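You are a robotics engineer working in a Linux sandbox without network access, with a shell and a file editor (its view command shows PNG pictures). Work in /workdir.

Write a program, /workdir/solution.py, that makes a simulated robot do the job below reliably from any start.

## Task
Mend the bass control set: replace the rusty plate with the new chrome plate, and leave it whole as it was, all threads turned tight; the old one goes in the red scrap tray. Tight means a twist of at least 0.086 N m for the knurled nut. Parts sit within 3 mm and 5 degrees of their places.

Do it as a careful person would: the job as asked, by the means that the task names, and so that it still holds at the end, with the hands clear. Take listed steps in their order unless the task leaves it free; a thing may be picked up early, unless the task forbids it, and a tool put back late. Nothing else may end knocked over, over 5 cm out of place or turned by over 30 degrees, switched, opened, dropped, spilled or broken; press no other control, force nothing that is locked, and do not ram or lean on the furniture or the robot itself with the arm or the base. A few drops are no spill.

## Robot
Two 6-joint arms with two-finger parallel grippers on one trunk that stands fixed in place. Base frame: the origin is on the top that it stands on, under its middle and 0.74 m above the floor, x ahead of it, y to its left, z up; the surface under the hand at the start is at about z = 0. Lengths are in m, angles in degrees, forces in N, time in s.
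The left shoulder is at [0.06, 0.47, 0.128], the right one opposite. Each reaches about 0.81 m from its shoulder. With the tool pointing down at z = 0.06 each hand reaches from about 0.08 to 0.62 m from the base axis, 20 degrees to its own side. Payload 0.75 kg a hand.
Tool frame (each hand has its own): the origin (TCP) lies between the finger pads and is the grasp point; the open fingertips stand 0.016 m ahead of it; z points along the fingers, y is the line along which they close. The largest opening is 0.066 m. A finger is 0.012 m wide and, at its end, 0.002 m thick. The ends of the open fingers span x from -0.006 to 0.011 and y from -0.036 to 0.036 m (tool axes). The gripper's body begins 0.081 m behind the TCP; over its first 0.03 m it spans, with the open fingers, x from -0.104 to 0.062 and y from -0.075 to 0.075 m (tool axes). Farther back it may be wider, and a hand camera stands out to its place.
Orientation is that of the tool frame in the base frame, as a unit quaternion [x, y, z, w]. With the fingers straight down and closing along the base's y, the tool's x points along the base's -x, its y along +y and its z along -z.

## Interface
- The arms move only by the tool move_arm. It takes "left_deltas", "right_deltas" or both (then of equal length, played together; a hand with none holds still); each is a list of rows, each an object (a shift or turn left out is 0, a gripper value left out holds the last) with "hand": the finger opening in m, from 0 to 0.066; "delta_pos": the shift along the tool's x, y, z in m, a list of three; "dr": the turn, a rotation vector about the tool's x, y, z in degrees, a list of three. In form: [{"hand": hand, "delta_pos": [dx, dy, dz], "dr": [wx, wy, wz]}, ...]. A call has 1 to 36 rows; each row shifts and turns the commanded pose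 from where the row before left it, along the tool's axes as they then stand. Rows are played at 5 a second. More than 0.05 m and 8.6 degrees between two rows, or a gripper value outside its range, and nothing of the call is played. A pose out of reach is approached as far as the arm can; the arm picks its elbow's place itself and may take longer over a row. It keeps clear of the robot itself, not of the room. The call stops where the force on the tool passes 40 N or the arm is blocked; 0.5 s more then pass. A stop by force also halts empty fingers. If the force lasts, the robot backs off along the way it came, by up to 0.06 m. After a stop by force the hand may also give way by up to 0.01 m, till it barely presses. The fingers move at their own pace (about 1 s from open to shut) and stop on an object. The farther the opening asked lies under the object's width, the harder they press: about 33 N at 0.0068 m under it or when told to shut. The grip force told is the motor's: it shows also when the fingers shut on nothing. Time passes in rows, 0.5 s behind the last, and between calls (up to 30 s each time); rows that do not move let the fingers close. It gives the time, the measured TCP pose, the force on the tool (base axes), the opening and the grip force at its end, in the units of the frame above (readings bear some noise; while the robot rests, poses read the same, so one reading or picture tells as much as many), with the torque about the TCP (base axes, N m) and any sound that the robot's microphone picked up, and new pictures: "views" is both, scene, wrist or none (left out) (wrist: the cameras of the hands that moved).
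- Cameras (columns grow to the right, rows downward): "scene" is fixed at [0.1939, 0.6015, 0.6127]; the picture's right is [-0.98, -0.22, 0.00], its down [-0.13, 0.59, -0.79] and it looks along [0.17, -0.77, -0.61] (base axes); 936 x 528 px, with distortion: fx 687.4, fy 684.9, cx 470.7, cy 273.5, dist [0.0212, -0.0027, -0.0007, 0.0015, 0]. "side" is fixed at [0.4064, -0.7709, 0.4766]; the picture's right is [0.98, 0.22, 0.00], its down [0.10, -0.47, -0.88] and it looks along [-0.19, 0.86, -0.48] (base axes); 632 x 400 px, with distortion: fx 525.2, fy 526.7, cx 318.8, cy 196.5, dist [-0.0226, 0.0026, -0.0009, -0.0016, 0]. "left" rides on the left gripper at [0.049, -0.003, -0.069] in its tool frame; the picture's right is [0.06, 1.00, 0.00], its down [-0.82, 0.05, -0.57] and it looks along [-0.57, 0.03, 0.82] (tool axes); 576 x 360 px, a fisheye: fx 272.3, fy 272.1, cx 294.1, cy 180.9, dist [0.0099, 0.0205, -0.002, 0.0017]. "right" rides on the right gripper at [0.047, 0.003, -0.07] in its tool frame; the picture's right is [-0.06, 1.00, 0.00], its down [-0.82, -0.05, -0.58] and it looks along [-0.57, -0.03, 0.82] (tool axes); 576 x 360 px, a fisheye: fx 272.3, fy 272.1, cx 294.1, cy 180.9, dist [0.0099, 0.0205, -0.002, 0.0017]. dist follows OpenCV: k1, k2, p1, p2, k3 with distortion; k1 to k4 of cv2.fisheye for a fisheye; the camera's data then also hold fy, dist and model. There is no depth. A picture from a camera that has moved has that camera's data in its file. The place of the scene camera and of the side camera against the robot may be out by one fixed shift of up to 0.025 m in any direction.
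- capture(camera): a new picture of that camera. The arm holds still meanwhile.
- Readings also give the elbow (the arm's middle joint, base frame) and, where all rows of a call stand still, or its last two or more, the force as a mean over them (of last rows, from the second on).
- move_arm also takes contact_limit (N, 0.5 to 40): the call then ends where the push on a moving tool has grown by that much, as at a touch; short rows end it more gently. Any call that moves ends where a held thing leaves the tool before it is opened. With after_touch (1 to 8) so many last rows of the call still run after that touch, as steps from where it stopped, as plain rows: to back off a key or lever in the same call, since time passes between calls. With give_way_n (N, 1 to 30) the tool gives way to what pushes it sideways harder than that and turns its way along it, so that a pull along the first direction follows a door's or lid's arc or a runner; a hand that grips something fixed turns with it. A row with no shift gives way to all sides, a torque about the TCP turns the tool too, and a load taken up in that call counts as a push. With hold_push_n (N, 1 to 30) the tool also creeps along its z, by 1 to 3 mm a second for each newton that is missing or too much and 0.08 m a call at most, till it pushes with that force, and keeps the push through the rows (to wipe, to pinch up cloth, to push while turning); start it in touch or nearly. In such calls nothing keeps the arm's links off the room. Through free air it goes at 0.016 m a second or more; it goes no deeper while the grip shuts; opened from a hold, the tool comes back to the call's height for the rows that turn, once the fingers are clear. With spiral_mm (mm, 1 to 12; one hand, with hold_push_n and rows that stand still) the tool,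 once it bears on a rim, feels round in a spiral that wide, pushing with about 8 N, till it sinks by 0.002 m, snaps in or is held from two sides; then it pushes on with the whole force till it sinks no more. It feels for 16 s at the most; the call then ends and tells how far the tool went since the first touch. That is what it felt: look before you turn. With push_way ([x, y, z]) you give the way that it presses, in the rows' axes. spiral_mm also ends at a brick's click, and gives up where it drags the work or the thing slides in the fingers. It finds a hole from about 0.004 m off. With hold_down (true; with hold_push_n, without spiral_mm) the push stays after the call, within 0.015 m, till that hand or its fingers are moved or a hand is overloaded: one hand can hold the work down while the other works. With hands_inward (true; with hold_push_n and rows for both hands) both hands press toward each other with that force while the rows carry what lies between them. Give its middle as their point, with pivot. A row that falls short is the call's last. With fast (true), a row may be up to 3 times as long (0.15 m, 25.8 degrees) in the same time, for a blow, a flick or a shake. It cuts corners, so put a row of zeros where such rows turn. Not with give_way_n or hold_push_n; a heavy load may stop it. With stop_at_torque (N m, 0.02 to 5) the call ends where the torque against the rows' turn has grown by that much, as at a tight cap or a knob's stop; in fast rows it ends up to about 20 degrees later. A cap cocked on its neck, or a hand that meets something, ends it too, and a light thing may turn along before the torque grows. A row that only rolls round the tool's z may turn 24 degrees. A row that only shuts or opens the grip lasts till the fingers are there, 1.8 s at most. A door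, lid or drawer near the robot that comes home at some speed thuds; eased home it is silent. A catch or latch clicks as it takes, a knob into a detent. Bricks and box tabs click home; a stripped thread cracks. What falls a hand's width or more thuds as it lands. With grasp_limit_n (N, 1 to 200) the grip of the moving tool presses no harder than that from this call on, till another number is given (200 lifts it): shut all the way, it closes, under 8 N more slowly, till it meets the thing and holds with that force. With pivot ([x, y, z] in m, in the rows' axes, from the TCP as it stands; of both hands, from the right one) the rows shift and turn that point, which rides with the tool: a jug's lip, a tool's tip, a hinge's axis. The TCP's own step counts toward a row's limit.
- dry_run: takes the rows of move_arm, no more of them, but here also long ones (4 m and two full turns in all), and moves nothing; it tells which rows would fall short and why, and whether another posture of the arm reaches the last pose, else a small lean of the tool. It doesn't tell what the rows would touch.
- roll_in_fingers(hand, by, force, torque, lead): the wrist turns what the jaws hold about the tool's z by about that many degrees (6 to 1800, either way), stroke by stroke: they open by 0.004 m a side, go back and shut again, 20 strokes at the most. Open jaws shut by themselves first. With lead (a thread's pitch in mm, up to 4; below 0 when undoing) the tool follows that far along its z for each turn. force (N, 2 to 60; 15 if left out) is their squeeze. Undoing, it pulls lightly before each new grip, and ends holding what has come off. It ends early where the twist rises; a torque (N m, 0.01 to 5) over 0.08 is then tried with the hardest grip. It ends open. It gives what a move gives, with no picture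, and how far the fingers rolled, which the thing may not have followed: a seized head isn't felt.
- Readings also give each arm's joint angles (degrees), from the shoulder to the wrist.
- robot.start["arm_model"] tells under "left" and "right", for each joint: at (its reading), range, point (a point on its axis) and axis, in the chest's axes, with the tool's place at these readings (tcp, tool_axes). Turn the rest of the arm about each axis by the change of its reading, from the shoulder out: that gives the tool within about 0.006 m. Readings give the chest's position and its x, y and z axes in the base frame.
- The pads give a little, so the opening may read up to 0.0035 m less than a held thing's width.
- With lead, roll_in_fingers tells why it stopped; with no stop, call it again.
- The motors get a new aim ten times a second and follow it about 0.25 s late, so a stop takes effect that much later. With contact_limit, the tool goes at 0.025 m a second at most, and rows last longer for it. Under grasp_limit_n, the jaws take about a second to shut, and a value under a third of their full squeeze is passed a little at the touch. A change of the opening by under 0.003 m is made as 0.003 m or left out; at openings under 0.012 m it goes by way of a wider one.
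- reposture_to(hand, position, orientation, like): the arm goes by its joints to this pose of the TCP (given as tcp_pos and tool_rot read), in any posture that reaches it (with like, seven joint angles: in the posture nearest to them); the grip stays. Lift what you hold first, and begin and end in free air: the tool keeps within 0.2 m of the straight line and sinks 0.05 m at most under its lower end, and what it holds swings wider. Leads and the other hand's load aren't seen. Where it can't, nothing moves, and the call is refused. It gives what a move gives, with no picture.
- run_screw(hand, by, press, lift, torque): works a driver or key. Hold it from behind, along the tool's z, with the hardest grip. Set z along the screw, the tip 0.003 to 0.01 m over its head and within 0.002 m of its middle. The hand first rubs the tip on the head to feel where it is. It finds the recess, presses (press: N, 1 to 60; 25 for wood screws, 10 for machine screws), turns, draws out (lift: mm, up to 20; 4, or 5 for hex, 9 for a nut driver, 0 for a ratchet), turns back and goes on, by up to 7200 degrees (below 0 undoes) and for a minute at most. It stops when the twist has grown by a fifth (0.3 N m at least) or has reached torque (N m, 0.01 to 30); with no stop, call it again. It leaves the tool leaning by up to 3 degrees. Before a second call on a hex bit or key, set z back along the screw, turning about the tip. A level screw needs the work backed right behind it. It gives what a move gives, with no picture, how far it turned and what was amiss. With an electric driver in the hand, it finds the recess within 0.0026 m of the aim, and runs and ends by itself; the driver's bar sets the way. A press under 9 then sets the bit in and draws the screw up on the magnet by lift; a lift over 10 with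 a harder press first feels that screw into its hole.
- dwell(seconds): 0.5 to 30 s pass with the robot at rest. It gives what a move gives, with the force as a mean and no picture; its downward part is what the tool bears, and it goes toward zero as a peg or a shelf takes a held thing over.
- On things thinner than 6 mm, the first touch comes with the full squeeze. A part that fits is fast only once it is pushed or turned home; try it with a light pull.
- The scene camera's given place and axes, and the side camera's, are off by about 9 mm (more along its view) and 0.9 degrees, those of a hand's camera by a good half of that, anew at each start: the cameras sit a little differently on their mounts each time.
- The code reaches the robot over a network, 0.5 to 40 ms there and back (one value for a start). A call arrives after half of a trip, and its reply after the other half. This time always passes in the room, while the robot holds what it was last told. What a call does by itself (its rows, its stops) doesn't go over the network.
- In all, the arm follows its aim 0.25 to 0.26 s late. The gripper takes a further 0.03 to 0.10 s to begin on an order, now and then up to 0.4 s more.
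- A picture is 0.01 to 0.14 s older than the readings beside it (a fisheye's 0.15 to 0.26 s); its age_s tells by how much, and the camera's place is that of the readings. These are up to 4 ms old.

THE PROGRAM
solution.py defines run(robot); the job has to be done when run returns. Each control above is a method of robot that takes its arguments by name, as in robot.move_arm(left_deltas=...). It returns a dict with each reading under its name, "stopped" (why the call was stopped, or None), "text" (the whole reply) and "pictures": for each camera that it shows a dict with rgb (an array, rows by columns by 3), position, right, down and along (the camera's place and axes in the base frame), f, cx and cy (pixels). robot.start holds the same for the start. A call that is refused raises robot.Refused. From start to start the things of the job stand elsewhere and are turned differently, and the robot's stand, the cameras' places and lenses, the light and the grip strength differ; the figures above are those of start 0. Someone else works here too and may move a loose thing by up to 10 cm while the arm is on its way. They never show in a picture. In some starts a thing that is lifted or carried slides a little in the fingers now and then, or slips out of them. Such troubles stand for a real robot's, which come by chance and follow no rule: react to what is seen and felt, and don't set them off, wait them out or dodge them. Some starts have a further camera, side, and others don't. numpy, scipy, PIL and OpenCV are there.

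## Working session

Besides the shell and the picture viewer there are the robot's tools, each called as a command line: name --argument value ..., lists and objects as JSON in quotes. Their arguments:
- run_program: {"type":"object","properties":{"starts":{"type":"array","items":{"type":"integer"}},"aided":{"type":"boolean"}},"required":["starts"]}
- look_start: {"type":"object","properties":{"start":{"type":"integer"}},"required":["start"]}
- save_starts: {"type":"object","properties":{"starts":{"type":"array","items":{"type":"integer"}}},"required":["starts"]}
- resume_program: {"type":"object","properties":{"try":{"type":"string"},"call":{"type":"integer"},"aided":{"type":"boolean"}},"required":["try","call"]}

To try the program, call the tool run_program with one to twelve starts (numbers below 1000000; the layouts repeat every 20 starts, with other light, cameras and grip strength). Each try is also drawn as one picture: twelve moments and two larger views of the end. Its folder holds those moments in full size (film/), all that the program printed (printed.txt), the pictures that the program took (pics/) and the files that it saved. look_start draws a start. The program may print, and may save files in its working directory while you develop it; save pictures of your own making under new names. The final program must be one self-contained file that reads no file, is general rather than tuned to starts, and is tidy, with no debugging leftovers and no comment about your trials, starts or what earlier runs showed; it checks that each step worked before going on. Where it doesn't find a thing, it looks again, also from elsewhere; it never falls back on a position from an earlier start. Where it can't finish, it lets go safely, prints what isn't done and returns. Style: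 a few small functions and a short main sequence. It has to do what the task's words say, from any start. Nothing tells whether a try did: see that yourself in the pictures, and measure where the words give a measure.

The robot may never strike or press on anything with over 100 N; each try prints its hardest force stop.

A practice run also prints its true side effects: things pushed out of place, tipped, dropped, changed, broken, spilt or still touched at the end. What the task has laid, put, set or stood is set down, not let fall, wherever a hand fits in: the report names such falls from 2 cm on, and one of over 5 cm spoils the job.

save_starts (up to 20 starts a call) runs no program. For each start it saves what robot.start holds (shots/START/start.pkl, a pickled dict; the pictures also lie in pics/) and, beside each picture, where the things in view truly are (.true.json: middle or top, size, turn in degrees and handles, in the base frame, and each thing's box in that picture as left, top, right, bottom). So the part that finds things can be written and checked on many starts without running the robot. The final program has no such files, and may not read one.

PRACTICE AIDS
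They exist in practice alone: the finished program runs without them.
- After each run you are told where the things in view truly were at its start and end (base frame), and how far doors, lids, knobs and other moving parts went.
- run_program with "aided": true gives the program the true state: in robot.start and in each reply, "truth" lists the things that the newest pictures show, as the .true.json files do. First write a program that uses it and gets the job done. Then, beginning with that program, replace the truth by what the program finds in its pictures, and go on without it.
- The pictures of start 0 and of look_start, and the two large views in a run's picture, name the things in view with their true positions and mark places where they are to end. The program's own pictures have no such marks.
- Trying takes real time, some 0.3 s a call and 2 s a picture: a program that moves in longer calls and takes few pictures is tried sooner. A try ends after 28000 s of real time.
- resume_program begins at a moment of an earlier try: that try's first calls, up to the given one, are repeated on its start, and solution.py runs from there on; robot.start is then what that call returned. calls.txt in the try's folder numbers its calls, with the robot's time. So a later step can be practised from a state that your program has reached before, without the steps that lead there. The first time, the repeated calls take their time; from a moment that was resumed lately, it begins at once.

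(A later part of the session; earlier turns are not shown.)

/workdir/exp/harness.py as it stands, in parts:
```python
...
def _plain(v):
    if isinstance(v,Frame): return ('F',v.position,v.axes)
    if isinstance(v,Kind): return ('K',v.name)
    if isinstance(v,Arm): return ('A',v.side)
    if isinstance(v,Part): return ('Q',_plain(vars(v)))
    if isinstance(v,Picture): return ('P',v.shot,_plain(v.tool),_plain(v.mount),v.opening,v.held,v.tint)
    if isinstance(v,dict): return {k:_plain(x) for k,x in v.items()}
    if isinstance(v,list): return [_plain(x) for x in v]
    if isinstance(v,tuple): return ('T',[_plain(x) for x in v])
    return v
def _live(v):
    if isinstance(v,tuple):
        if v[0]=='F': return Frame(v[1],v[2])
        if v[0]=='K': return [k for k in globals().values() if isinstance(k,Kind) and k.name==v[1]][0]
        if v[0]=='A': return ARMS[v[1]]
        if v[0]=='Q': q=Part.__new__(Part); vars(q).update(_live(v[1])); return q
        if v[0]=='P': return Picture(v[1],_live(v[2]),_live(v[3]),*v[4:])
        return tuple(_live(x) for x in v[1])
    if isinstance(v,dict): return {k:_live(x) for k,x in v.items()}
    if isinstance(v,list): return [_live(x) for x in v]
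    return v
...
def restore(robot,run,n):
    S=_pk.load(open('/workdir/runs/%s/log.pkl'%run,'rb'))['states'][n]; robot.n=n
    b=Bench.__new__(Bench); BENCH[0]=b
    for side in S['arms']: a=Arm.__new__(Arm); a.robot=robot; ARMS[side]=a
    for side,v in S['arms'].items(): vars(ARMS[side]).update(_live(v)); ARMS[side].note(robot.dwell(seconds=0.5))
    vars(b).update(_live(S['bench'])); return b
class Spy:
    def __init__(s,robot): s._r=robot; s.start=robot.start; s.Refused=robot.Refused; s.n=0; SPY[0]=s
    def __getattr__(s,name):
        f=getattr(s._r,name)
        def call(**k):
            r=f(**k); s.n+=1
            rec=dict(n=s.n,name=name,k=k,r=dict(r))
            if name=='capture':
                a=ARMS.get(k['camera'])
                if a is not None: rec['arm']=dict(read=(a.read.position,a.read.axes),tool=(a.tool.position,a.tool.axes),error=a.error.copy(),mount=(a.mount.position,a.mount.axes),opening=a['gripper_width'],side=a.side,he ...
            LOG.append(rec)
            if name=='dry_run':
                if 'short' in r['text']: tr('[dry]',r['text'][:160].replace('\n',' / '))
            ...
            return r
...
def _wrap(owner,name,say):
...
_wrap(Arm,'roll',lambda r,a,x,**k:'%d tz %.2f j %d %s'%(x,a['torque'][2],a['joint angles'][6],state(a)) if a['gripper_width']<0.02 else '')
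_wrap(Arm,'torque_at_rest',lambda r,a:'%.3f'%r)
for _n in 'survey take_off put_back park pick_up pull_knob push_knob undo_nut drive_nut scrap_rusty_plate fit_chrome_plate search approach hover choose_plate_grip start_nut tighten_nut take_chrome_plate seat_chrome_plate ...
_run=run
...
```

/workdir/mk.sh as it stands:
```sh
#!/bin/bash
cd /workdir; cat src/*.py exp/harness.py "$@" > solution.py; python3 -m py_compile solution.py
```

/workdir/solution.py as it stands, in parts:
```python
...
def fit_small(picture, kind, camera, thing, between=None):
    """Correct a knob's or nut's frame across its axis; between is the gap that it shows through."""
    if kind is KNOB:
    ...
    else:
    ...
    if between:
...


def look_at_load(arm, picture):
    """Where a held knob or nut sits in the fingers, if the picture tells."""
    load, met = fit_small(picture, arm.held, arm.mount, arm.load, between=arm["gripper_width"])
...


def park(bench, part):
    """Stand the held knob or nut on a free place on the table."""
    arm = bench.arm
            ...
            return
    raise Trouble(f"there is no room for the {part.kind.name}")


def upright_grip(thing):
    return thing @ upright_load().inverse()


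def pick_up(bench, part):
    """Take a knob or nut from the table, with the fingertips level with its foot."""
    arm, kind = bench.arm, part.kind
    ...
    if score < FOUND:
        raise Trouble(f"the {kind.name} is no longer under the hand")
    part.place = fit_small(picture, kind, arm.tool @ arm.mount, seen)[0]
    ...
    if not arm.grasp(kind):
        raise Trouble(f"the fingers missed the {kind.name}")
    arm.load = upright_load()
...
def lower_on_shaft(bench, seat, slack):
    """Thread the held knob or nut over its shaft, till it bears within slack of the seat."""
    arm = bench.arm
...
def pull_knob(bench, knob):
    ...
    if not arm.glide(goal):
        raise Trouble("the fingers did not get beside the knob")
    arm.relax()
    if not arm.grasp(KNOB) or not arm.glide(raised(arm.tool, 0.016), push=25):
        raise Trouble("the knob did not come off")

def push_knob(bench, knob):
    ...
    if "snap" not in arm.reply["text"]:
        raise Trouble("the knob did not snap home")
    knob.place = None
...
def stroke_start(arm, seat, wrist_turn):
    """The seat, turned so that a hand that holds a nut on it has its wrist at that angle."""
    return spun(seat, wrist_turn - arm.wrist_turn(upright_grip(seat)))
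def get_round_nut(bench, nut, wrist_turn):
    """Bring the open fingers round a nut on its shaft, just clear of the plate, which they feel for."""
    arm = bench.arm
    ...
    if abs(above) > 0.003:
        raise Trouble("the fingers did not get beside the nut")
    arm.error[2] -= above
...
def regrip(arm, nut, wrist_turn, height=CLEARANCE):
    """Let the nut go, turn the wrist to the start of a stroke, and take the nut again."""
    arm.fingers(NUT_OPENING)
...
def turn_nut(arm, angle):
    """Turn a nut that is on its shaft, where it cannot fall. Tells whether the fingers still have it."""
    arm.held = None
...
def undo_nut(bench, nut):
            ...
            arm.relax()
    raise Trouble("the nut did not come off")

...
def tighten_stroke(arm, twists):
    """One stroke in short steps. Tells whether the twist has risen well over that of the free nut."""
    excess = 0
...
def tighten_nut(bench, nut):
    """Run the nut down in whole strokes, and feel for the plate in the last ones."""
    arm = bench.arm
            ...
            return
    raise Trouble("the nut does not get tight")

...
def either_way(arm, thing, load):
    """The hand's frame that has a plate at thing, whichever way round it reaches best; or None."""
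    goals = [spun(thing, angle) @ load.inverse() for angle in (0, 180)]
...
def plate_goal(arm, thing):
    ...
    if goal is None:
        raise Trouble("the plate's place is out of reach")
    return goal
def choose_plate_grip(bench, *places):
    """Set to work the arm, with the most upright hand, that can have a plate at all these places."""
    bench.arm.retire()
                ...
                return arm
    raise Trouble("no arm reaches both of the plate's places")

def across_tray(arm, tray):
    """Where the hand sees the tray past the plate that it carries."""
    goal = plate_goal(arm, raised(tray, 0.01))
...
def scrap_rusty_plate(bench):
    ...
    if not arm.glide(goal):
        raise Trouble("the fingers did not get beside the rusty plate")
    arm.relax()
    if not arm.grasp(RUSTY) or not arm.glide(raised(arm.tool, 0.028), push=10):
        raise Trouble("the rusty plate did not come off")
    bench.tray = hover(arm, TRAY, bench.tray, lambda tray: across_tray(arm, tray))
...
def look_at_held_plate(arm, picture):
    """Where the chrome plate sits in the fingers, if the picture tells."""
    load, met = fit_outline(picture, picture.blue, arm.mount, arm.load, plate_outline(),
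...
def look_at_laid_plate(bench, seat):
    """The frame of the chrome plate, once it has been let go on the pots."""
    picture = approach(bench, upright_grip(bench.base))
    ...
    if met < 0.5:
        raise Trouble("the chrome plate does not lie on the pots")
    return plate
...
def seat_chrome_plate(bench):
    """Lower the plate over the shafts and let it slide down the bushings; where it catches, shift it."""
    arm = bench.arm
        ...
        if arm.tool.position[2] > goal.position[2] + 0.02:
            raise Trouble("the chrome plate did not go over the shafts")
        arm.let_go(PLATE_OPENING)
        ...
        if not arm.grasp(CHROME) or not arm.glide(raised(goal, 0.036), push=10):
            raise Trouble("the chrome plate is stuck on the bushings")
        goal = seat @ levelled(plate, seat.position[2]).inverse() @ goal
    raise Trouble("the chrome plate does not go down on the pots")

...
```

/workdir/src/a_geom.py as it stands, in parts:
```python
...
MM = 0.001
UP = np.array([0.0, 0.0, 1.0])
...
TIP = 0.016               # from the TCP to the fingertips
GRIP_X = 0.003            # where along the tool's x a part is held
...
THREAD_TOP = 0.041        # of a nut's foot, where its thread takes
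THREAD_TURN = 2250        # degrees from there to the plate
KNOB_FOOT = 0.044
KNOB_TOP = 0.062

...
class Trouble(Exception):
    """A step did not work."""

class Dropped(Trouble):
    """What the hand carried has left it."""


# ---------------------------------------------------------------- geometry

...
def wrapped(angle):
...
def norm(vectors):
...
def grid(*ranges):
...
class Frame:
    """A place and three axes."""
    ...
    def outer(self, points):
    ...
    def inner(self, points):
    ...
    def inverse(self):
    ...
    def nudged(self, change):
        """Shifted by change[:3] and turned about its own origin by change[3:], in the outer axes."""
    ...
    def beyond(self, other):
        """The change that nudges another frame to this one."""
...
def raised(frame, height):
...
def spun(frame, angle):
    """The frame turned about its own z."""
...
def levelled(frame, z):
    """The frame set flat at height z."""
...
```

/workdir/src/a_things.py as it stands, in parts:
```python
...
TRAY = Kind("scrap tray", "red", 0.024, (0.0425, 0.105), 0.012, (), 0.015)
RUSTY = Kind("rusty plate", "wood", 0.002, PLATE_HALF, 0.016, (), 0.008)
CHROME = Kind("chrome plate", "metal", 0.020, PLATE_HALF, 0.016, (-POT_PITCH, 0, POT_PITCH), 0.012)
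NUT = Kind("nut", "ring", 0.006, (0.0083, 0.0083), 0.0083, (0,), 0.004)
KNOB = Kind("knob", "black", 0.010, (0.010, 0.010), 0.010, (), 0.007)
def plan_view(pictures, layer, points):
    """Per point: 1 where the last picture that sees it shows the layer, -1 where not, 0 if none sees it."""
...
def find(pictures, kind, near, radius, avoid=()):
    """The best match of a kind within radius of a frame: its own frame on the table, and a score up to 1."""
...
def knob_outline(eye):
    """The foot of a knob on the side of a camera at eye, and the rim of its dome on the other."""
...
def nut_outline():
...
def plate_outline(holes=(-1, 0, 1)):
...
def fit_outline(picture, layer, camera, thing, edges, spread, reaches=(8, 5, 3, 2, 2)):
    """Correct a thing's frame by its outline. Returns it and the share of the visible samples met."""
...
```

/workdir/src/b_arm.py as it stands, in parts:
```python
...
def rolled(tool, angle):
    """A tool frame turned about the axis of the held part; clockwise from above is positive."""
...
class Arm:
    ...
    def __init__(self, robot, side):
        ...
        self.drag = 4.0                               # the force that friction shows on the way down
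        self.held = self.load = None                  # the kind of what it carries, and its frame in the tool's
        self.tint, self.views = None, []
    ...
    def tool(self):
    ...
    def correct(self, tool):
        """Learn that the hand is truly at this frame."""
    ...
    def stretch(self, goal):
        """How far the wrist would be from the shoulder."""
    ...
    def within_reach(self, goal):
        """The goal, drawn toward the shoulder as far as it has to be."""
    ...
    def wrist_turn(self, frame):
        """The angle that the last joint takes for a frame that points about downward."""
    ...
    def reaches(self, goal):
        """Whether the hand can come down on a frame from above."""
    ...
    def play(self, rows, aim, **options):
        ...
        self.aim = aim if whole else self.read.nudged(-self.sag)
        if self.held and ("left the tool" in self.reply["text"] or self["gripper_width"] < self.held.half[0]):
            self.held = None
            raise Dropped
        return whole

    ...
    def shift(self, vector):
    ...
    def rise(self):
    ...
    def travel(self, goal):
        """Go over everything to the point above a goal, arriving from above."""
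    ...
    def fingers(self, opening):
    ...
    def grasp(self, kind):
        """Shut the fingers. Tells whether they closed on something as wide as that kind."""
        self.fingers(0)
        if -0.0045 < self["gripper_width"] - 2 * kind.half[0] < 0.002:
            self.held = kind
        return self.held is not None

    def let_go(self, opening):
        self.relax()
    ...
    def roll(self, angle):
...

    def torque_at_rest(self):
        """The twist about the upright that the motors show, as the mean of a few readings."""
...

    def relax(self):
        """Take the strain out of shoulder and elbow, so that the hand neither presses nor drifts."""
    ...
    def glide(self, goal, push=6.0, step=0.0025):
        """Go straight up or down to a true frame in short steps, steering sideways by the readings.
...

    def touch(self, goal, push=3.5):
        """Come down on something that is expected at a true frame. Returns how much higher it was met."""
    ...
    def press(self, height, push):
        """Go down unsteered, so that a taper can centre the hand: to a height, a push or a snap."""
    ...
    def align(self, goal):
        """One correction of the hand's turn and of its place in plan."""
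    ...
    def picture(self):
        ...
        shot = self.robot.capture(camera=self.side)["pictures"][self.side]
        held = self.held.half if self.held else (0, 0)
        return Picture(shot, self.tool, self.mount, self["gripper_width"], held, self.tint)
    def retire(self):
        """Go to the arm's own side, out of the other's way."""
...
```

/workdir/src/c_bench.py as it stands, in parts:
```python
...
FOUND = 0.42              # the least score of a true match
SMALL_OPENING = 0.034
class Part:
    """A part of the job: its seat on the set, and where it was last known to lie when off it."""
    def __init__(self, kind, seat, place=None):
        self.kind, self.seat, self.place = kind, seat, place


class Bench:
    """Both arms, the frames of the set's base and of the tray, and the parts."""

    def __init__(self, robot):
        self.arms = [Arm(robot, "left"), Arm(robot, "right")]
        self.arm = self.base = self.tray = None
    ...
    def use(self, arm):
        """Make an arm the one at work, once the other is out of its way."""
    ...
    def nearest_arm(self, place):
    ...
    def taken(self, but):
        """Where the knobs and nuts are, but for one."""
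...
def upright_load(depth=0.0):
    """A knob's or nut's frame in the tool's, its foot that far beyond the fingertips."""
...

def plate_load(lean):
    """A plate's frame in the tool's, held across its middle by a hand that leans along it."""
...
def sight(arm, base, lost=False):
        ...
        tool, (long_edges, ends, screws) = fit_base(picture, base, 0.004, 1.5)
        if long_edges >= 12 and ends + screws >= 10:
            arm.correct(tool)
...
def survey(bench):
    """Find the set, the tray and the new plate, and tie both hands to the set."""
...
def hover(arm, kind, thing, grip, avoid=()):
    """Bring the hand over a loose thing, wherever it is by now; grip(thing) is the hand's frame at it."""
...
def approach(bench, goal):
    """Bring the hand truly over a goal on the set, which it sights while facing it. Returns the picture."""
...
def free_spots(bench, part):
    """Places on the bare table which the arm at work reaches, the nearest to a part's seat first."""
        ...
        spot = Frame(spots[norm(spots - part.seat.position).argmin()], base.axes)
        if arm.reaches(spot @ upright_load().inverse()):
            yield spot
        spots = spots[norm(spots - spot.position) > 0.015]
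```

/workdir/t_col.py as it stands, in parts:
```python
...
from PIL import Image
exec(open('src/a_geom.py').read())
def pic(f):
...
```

View /workdir/pics/m1.png

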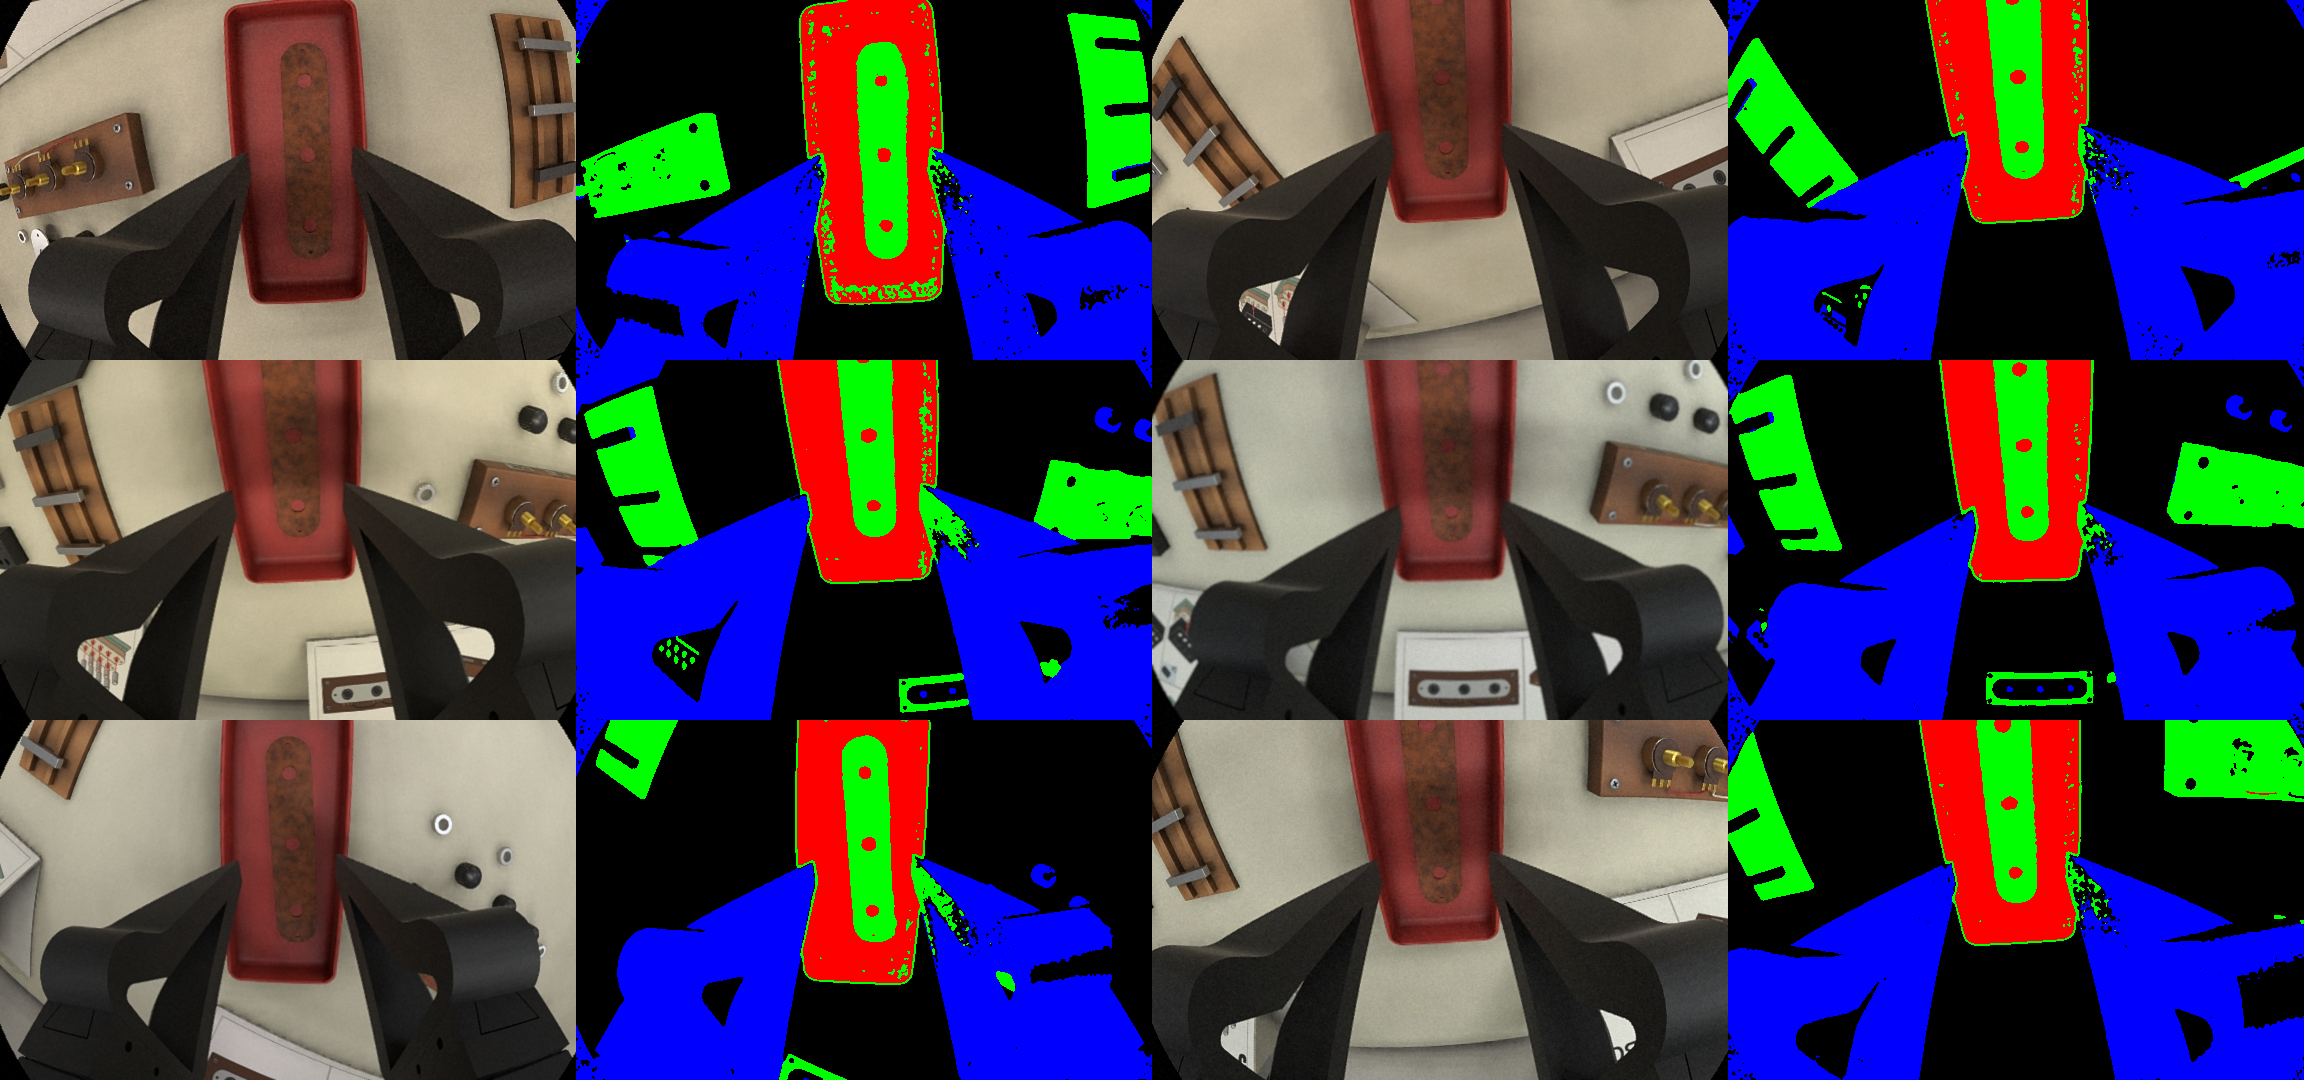

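```bash
cd /workdir && mkdir -p old && cp -r src old/src_034 && python3 - <<'E'
import re
def sub(f,a,b,n=1):
    s=open(f).read(); assert s.count(a)>=1,(f,a); assert n==0 or s.count(a)==n,(f,a,s.count(a)); open(f,'w').write(s.replace(a,b))
f='src/b_arm.py'
sub(f,"self.held = self.load = None                  # the kind of what it carries, and its frame in the tool's","self.held = self.load = None                  # the part that it carries, and its frame in the tool's")
sub(f,'''        if self.held and ("left the tool" in self.reply["text"] or self["gripper_width"] < self.held.half[0]):
            self.held = None
            raise Dropped
''','''        if self.held and ("left the tool" in self.reply["text"] or self["gripper_width"] < self.held.kind.half[0]):
            part, self.held = self.held, None
            part.fell_at(self.tool @ self.load)
            raise Trouble(f"the {part.kind.name} slipped out of the fingers")
''')
sub(f,'''        self.fingers(0)
        if -0.0045 < self["gripper_width"] - 2 * kind.half[0] < 0.002:
            self.held = kind
        return self.held is not None
''','''        self.fingers(0)
        return self.grips(kind)

    def grips(self, kind):
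        return -0.0045 < self["gripper_width"] - 2 * kind.half[0] < 0.002
''')
s=open(f).read(); a=s.index("    def torque_at_rest"); b=s.index("    def relax"); open(f,'w').write(s[:a]+s[b:])
sub(f,'''    def touch(self, goal, push=3.5):''','''    def descend(self, goal, within):
        """Glide down to a true frame, and again from higher up while the hand ends too far beside it."""
        for _ in range(4):
            if self.tool.position[2] < goal.position[2] + 0.01:
                self.shift((goal.position[2] + 0.026 - self.tool.position[2]) * UP)
            if not self.glide(goal):
                return False
            if norm(goal.beyond(self.tool)[:2]) < within:
                break
        return True

    def touch(self, goal, push=3.5):''')
sub(f,"held = self.held.half if self.held else (0, 0)","held = self.held.kind.half if self.held else (0, 0)")
f='src/a_geom.py'
sub(f,'''

class Dropped(Trouble):
    """What the hand carried has left it."""
''','')
sub(f,"KNOB_FOOT = 0.044\n","SHAFT_TOP = 0.056\nKNOB_FOOT = 0.044\n")
f='src/c_bench.py'
sub(f,'''        self.kind, self.seat, self.place = kind, seat, place
''','''        self.kind, self.seat, self.place = kind, seat, place
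        self.wound, self.twists = THREAD_TURN, []     # of a nut: degrees on its thread, and torques felt

    def fell_at(self, frame):
        self.place = levelled(frame, 0)
        if self.kind is CHROME:
            self.kind = CHROME._replace(height=RUSTY.height)
''')
sub(f,"if long_edges >= 12 and ends + screws >= 10:","if long_edges + screws / 2 >= 14 and ends + screws >= 10:")
sub(f,'''        if arm.reaches(spot @ upright_load().inverse()):
''','''        if arm.reaches(upright_grip(spot)) and arm.reaches(upright_grip(Frame(0.9 * spot.position, spot.axes))):
''')
sub(f,'''def plate_load(lean):''','''def upright_grip(thing):
    return thing @ upright_load().inverse()


def plate_load(lean):''')
E
cat > src/d_job.py <<'E'


# ---------------------------------------------------------------- knobs and nuts

STROKE = 270              # degrees that the wrist turns between two grips
NUT_OPENING = 0.026
CLEARANCE = 0.0022        # of the turning fingertips over the plate
TIGHT = 0.086             # N m


def fit_small(picture, kind, camera, thing, between=None):
    """Correct a knob's or nut's frame across its axis; between is the gap that it shows through."""
    if kind is KNOB:
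        layer, edges = picture.light, knob_outline(thing.inner(camera.position))
    else:
        layer, edges = picture.blue, nut_outline()
    if between:
        edges = edges[:, abs(edges[0, :, 1]) < between / 2 - 0.0025]
    return fit_outline(picture, layer, camera, thing, edges, [0.003, 0.002, 1e-5, 0.01, 0.01, 0.01], (6, 4, 3, 2))


def look_at_load(arm):
    """Where a held knob or nut sits in the fingers, if the picture tells."""
    load, met = fit_small(arm.picture(), arm.held.kind, arm.mount, arm.load, between=arm["gripper_width"])
    return load if met > 0.4 else arm.load


def clutter(picture, thing, x, y):
    """The share of these points round a frame that is seen to be other than bare table."""
    return (plan_view([picture], "table", thing.outer(grid(x, y, [0]))) < -0.5).mean()


def park(bench, part):
    """Stand the held knob or nut on a free place on the table."""
    arm = bench.arm
    around = np.linspace(-0.024, 0.024, 13)
    for spot in free_spots(bench, part):
        goal = spot @ arm.load.inverse()
        arm.travel(goal)
        if clutter(arm.picture(), spot, around, around) < 0.05:
            arm.align(goal)
            if arm.touch(goal) < 0.006:
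                part.place = levelled(arm.tool @ arm.load, 0)
                arm.let_go(SMALL_OPENING)
                part.place = hover(arm, part.kind, part.place, upright_grip, bench.taken(but=part))
                return
    raise Trouble(f"there is no room for the {part.kind.name}")


def roomiest_turn(arm, thing):
    """A round thing's frame, turned so that the fingers have room beside it; None if it is out of reach."""
    picture = arm.picture()
    along, across = np.linspace(-0.016, 0.016, 9), np.outer([-1, 1], np.linspace(0.016, 0.036, 6)).ravel()
    costs = {angle: clutter(picture, spun(thing, angle), along, across) + abs(angle) / 600
             for angle in range(-150, 181, 30)}
    turns = (spun(thing, angle) for angle in sorted(costs, key=costs.get))
    return next((turned for turned in turns if arm.reaches(upright_grip(turned))), None)


def get_over(bench, part):
    """Bring a hand that reaches it over a knob or nut on the table."""
    for arm in sorted(bench.arms, key=lambda arm: norm(part.seat.position - arm.shoulder)):
        bench.use(arm).fingers(SMALL_OPENING)
        part.place = hover(arm, part.kind, part.place, upright_grip, bench.taken(but=part))
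        turned = roomiest_turn(arm, part.place)
        if turned:
            if abs(wrapped(turned.yaw - part.place.yaw)) > 1:
                part.place = hover(arm, part.kind, turned, upright_grip, bench.taken(but=part))
            return arm
    raise Trouble(f"the {part.kind.name} is out of reach")


def pick_up(bench, part):
    """Take a knob or nut from the table, with the fingertips level with its foot."""
    arm, kind = get_over(bench, part), part.kind
    arm.align(upright_grip(part.place))
    arm.glide(raised(upright_grip(part.place), 0.035))
    picture = arm.picture()
    seen, score = find([picture], kind, part.place, 0.008)
    if score < FOUND:
        raise Trouble(f"the {kind.name} is no longer under the hand")
    part.place = fit_small(picture, kind, arm.tool @ arm.mount, seen)[0]
    if arm.touch(upright_grip(part.place)) > 0.005:
        raise Trouble(f"the fingers did not get beside the {kind.name}")
    arm.relax()
    if not arm.grasp(kind):
        raise Trouble(f"the fingers missed the {kind.name}")
    arm.held, arm.load = part, upright_load()
    arm.glide(raised(arm.tool, 0.01))
    arm.load = look_at_load(arm)


def lower_on_shaft(bench, seat, slack):
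    """Thread the held knob or nut over its shaft, till it bears within slack of the seat."""
    arm = bench.arm
    if not arm.reaches(seat @ arm.load.inverse()):
        raise Trouble("the shaft is out of this arm's reach")
    for x, y in MM * np.array([[0, 0], [0, 0], [-1.3, 0], [1.3, 0], [0, -1.3], [0, 1.3]]):
        goal = seat.nudged([x, y, 0, 0, 0, 0]) @ arm.load.inverse()
        approach(bench, goal)
        arm.descend(raised(goal, SHAFT_TOP + 0.003 - seat.position[2]), within=0.0008)
        if arm.touch(goal) < slack:
            return
        arm.relax()
    raise Trouble(f"the {arm.held.kind.name} did not go over its shaft")


def grasp_on_shaft(arm, part):
    """Shut the fingers on a knob or nut on its shaft."""
    if not arm.grasp(part.kind):
        raise Trouble(f"the {part.kind.name} is not between the fingers")


def pull_knob(bench, knob):
    arm = bench.nearest_arm(knob.seat)
    arm.load = upright_load(0.002)
    goal = knob.seat @ arm.load.inverse()
    arm.fingers(SMALL_OPENING)
    approach(bench, goal)
    if not arm.descend(goal, within=0.002):
        raise Trouble("the fingers did not get beside the knob")
    arm.relax()
    grasp_on_shaft(arm, knob)
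    if not arm.glide(raised(arm.tool, 0.013), push=25) or not arm.grips(KNOB):
        raise Trouble("the knob did not come off")
    arm.held = knob
    arm.glide(raised(arm.tool, 0.003))


def push_knob(bench, knob):
    arm = bench.arm
    lower_on_shaft(bench, knob.seat, slack=0.004)
    if "snap" not in arm.reply["text"]:
        arm.press(KNOB_FOOT + TIP - 0.004, push=22)
    if "snap" not in arm.reply["text"]:
        raise Trouble("the knob did not snap home")
    knob.place = arm.held = None
    arm.let_go(SMALL_OPENING)


def stroke_start(arm, seat, wrist_turn):
    """The seat, turned so that a hand that holds a nut on it has its wrist at that angle."""
    return spun(seat, wrist_turn - arm.wrist_turn(upright_grip(seat)))


def get_round_nut(bench, nut, wrist_turn):
    """Bring the open fingers round a nut on its shaft, just clear of the plate, which they feel for."""
    arm = bench.nearest_arm(nut.seat)
    goal = upright_grip(stroke_start(arm, nut.seat, wrist_turn))
    arm.fingers(NUT_OPENING)
    approach(bench, goal)
    above = arm.touch(goal)
    arm.error[2] -= np.clip(above, -0.003, 0.003)
    if abs(above) > 0.003 or not arm.descend(raised(goal, CLEARANCE), within=0.0011):
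        raise Trouble("the fingers did not get beside the nut")
    arm.relax()
    return arm


def regrip(arm, nut, wrist_turn, height=CLEARANCE):
    """Let the nut go, turn the wrist to the start of a stroke, and take the nut again."""
    arm.fingers(NUT_OPENING)
    arm.roll(arm.wrist_turn(arm.tool) - wrist_turn)
    arm.shift(0.6 * (nut.seat.outer(height * UP) - arm.tool.outer([GRIP_X, 0, TIP])))
    grasp_on_shaft(arm, nut)


def turn_nut(arm, nut, angle):
    """Turn a nut that is on its shaft, where it cannot fall. Tells whether the fingers still have it."""
    arm.held = None
    nut.wound += angle
    return arm.roll(angle) and arm["gripper_width"] > NUT.half[0]


def undo_nut(bench, nut):
    arm = get_round_nut(bench, nut, -STROKE / 2)
    for _ in range(14):
        regrip(arm, nut, -STROKE / 2, CLEARANCE + 0.003 * np.clip(1 - nut.wound / THREAD_TURN, 0, 1))
        if turn_nut(arm, nut, -STROKE) and nut.wound < 0:
            arm.load = upright_load(arm.tool.position[2] - TIP - THREAD_TOP)
            if arm.glide(raised(arm.tool, 0.004), step=0.0015) and arm.glide(raised(arm.tool, 0.008)) and arm.grips(NUT):
                arm.held = nut
                arm.glide(raised(arm.tool, 0.006))
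                return
            arm = get_round_nut(bench, nut, -STROKE / 2)
    raise Trouble("the nut did not come off")


def start_nut(bench, nut):
    arm = bench.arm
    lower_on_shaft(bench, levelled(stroke_start(arm, nut.seat, STROKE / 2), THREAD_TOP), slack=0.008)
    nut.place, nut.wound, nut.twists = None, 0, []
    turn_nut(arm, nut, STROKE)
    arm.let_go(NUT_OPENING)


def tighten_stroke(arm, nut):
    """One stroke in short steps. Tells whether the twist has risen well over that of the free nut."""
    excess = 0
    while arm.wrist_turn(arm.tool) > -STROKE / 2 and turn_nut(arm, nut, 10):
        nut.twists.append(arm["torque"][2])
        excess = max(excess + nut.twists[-1] - np.median(nut.twists) - TIGHT, 0)
        if excess > 2 * TIGHT:
            return True
    return excess > TIGHT and arm["gripper_width"] < NUT.half[0]


def tighten_nut(bench, nut):
    """Run the nut down in whole strokes, and feel for the plate in the last ones."""
    arm = get_round_nut(bench, nut, STROKE / 2)
    for _ in range(14):
        regrip(arm, nut, STROKE / 2)
        if nut.wound + 2 * STROKE < THREAD_TURN:
            turn_nut(arm, nut, STROKE)
            nut.twists.append(arm["torque"][2])
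        elif tighten_stroke(arm, nut):
            arm.fingers(NUT_OPENING)
            arm.let_go(NUT_OPENING)
            return
    raise Trouble("the nut does not get tight")


# ---------------------------------------------------------------- plates

PLATE_OPENING = 0.046


def either_way(arm, thing, load):
    """The hand's frame that has a plate at thing, whichever way round it reaches best; or None."""
    goals = [spun(thing, angle) @ load.inverse() for angle in (0, 180)]
    goals.sort(key=lambda goal: arm.stretch(goal) + 1e-4 * abs(arm.wrist_turn(goal)))
    return next((goal for goal in goals if arm.reaches(goal)), None)


def plate_goal(arm, thing):
    goal = either_way(arm, thing, arm.load)
    if goal is None:
        raise Trouble("the plate's place is out of reach")
    return goal


def choose_plate_grip(bench, *places):
    """Set to work the arm, with the most upright hand, that can have a plate at all these places."""
    bench.arm.retire()
    for lean in (0, 8, -8, 16, -16, 24, -24):
        for arm in sorted(bench.arms, key=lambda arm: sum(norm(place.position - arm.shoulder) for place in places)):
            if all(either_way(arm, place, plate_load(lean)) for place in places):
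                bench.use(arm).load = plate_load(lean)
                return arm
    raise Trouble("no arm reaches both of the plate's places")


def across_tray(arm, tray):
    """Where the hand sees the tray past the plate that it carries."""
    goal = plate_goal(arm, raised(tray, 0.01))
    view = raised(rolled(goal, 90 * np.sign(arm.wrist_turn(goal))), 0.13)
    return arm.within_reach(view @ Frame([0.015, 0, 0], np.eye(3)))


def lift_rusty_plate(bench, rusty):
    arm = choose_plate_grip(bench, rusty.seat, raised(bench.tray, 0.01))
    goal = plate_goal(arm, rusty.seat)
    arm.fingers(PLATE_OPENING)
    approach(bench, goal)
    if not arm.glide(goal):
        raise Trouble("the fingers did not get beside the rusty plate")
    arm.relax()
    if not arm.grasp(RUSTY) or not arm.glide(raised(arm.tool, 0.028), push=10) or not arm.grips(RUSTY):
        raise Trouble("the rusty plate did not come off")
    arm.held = rusty


def lay_in_tray(bench, rusty):
    arm = bench.arm
    bench.tray = hover(arm, TRAY, bench.tray, lambda tray: across_tray(arm, tray))
    goal = plate_goal(arm, raised(bench.tray, 0.01))
    arm.travel(goal)
    if arm.touch(goal) > 0.008:
        raise Trouble("the rusty plate did not go down into the tray")
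    rusty.place = levelled(arm.tool @ arm.load, 0)
    arm.let_go(0.038)
    picture = arm.picture()
    tray, _ = find([picture], TRAY, bench.tray, 0.12)
    if find([picture], RUSTY, tray, 0.024)[1] < FOUND:
        raise Trouble("the rusty plate does not lie in the tray")


def look_at_plate(arm, kind, plate, spread):
    """The frame of a plate that lies level under the hand, which also tells how the hand leans."""
    picture = arm.picture()
    layer = picture.wood if kind is RUSTY else picture.blue
    seen, met = fit_outline(picture, layer, arm.tool @ arm.mount, plate, plate_outline(), spread, (14, 10, 6, 3, 2, 2))
    if met < 0.4:
        raise Trouble(f"the {kind.name} is no longer under the hand")
    plate = levelled(seen, plate.position[2])
    arm.correct(plate @ seen.inverse() @ arm.tool)
    return plate


def look_at_held_plate(arm, picture):
    """Where the chrome plate sits in the fingers, if the picture tells."""
    load, met = fit_outline(picture, picture.blue, arm.mount, arm.load, plate_outline(),
                            [0.002, 0.0007, 0.003, 1, 4, 1.5], (12, 8, 5, 3, 2, 2))
    return load if met > 0.35 else arm.load


def look_at_laid_plate(bench, seat):
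    """The frame of the chrome plate, once it has been let go on the pots."""
    picture = approach(bench, upright_grip(bench.base))
    plate, met = fit_outline(picture, picture.blue, picture.tool @ picture.mount, seat, plate_outline(holes=()),
                             [0.002, 0.002, 0.006, 2, 4, 1.5], (14, 10, 6, 3, 2, 2))
    if met < 0.5:
        raise Trouble("the chrome plate does not lie on the pots")
    return plate


def pick_up_plate(bench, part):
    """Take a plate from where it lies: from its block or, as deep as the fingers get, from the table."""
    kind, height = part.kind, part.kind.height - 0.002
    destination = raised(bench.tray, 0.01) if part is bench.rusty else part.seat
    arm = choose_plate_grip(bench, raised(part.place, height), destination)
    arm.fingers(PLATE_OPENING)
    part.place = hover(arm, kind, part.place, lambda plate: plate_goal(arm, raised(plate, height)))
    plate = plate_goal(arm, raised(part.place, height)) @ arm.load
    plate = look_at_plate(arm, kind, plate, [0.005, 0.005, 0.002, 0.5, 0.7, 3])
    arm.align(plate @ arm.load.inverse())
    arm.glide(raised(plate, 0.03) @ arm.load.inverse())
    plate = look_at_plate(arm, kind, plate, [0.002, 0.002, 0.002, 0.5, 0.7, 1])
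    if not arm.glide(plate @ arm.load.inverse(), push=3.5):
        arm.load = arm.tool.inverse() @ plate
    arm.relax()
    if not arm.grasp(kind):
        raise Trouble(f"the fingers missed the {kind.name}")
    arm.held = part
    arm.glide(raised(arm.tool, 0.015))
    if part is bench.chrome:
        arm.load = look_at_held_plate(arm, arm.picture())


def seat_chrome_plate(bench, chrome):
    """Lower the plate over the shafts and let it slide down the bushings; where it catches, shift it."""
    arm = bench.arm
    seat = plate_goal(arm, chrome.seat) @ arm.load
    arm.rise()
    arm.shift([min(seat.position[0] - arm.tool.position[0], 0), 0, 0])
    load = look_at_held_plate(arm, approach(bench, seat @ arm.load.inverse()))
    if norm(load.position - arm.load.position) > 0.0014:
        arm.load = load
    goal = seat @ arm.load.inverse()
    for _ in range(6):
        arm.descend(raised(goal, 0.026), within=0.0008)
        arm.glide(raised(goal, 0.013))
        if arm.tool.position[2] > goal.position[2] + 0.02:
            raise Trouble("the chrome plate did not go over the shafts")
        arm.let_go(PLATE_OPENING)
        plate = look_at_laid_plate(bench, seat)
        if plate.position[2] < seat.position[2] + 0.0022:
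            return
        arm.travel(goal)
        arm.glide(raised(goal, plate.position[2] - seat.position[2]))
        arm.relax()
        if not arm.grasp(CHROME) or not arm.glide(raised(goal, 0.036), push=10):
            raise Trouble("the chrome plate is stuck on the bushings")
        arm.held = chrome
        goal = seat @ levelled(plate, seat.position[2]).inverse() @ goal
    raise Trouble("the chrome plate does not go down on the pots")


# ---------------------------------------------------------------- the job

def back_off(bench):
    """After a trouble: take the hand up and away, and stand a held knob or nut on the table."""
    arm = bench.arm
    if not arm.held:
        arm.let_go(arm["gripper_width"] + 0.01 if arm["gripper_width"] < 0.025 else PLATE_OPENING)
    elif arm.held.kind in (KNOB, NUT):
        park(bench, arm.held)
    else:
        arm.relax()
        arm.rise()


def persist(bench, step, *arguments):
    """Do a step; after a trouble, back off and take it up again from how things then stand."""
    for attempt in range(6):
        try:
            if attempt:
                back_off(bench)
            return step(bench, *arguments)
        except Trouble as trouble:
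            last = trouble
    raise last


def take_off(bench, part, remove):
    if part.place:
        pick_up(bench, part)
    else:
        remove(bench, part)
    park(bench, part)


def put_back(bench, part, fasten):
    pick_up(bench, part)
    fasten(bench, part)


def scrap_rusty_plate(bench):
    if not bench.arm.held:
        (pick_up_plate if bench.rusty.place else lift_rusty_plate)(bench, bench.rusty)
    lay_in_tray(bench, bench.rusty)


def fit_chrome_plate(bench):
    if not bench.arm.held:
        pick_up_plate(bench, bench.chrome)
    seat_chrome_plate(bench, bench.chrome)


def steps(bench):
    """The job in order: what each step does, its function and its arguments."""
    return ([("pull a knob off", take_off, knob, pull_knob) for knob in bench.knobs]
            + [("undo a nut", take_off, nut, undo_nut) for nut in bench.nuts[::-1]]
            + [("lay the rusty plate in the tray", scrap_rusty_plate), ("fit the chrome plate", fit_chrome_plate)]
            + [step for nut in bench.nuts[::-1]
               for step in (("start a nut", put_back, nut, start_nut), ("tighten it", tighten_nut, nut))]
            + [("push a knob on", put_back, knob, push_knob) for knob in bench.knobs])


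def run(robot):
    bench = Bench(robot)
    survey(bench)
    for _, *step in steps(bench):
        persist(bench, *step)
    bench.arm.retire()
E
python3 - <<'E'
import re
f='/workdir/exp/harness.py'; s=open(f).read()
s=s.replace("held=tuple(a.held.half) if a.held else (0,0)","held=tuple(a.held.kind.half) if a.held else (0,0)")
s=s.replace("_wrap(Arm,'torque_at_rest',lambda r,a:'%.3f'%r)\n","")
s=s.replace("take_chrome_plate seat_chrome_plate replace_plate persist stand_up","pick_up_plate lift_rusty_plate lay_in_tray seat_chrome_plate back_off stand_up")
s=s.replace("if isinstance(v,Kind): return ('K',v.name)","if isinstance(v,Kind): return ('K',v.name,v.height)")
s=s.replace("if v[0]=='K': return [k for k in globals().values() if isinstance(k,Kind) and k.name==v[1]][0]","if v[0]=='K':\n            k=[k for k in globals().values() if isinstance(k,Kind) and k.name==v[1]][0]\n            return k if len(v)<3 or v[2]==k.height else k._replace(height=v[2])")
s=s.replace("q=Part.__new__(Part); vars(q)","q=Part(None,None); vars(q)")
s=s.replace("    vars(b).update(_live(S['bench'])); return b","""    vars(b).update(_live(S['bench']))
    for a in b.arms:
        if isinstance(a.held,Part): a.held=[p for p in b.knobs+b.nuts+[b.rusty,b.chrome] if p.kind.name==a.held.kind.name and norm(p.seat.position-a.held.seat.position)<1e-6][0]
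    return b
def go_on(bench,first,last=None):
    for _,*step in steps(bench)[first:last]: persist(bench,*step)
    bench.arm.retire()""")
open(f,'w').write(s)
E
./mk.sh && echo ok
```

```text
ok
```

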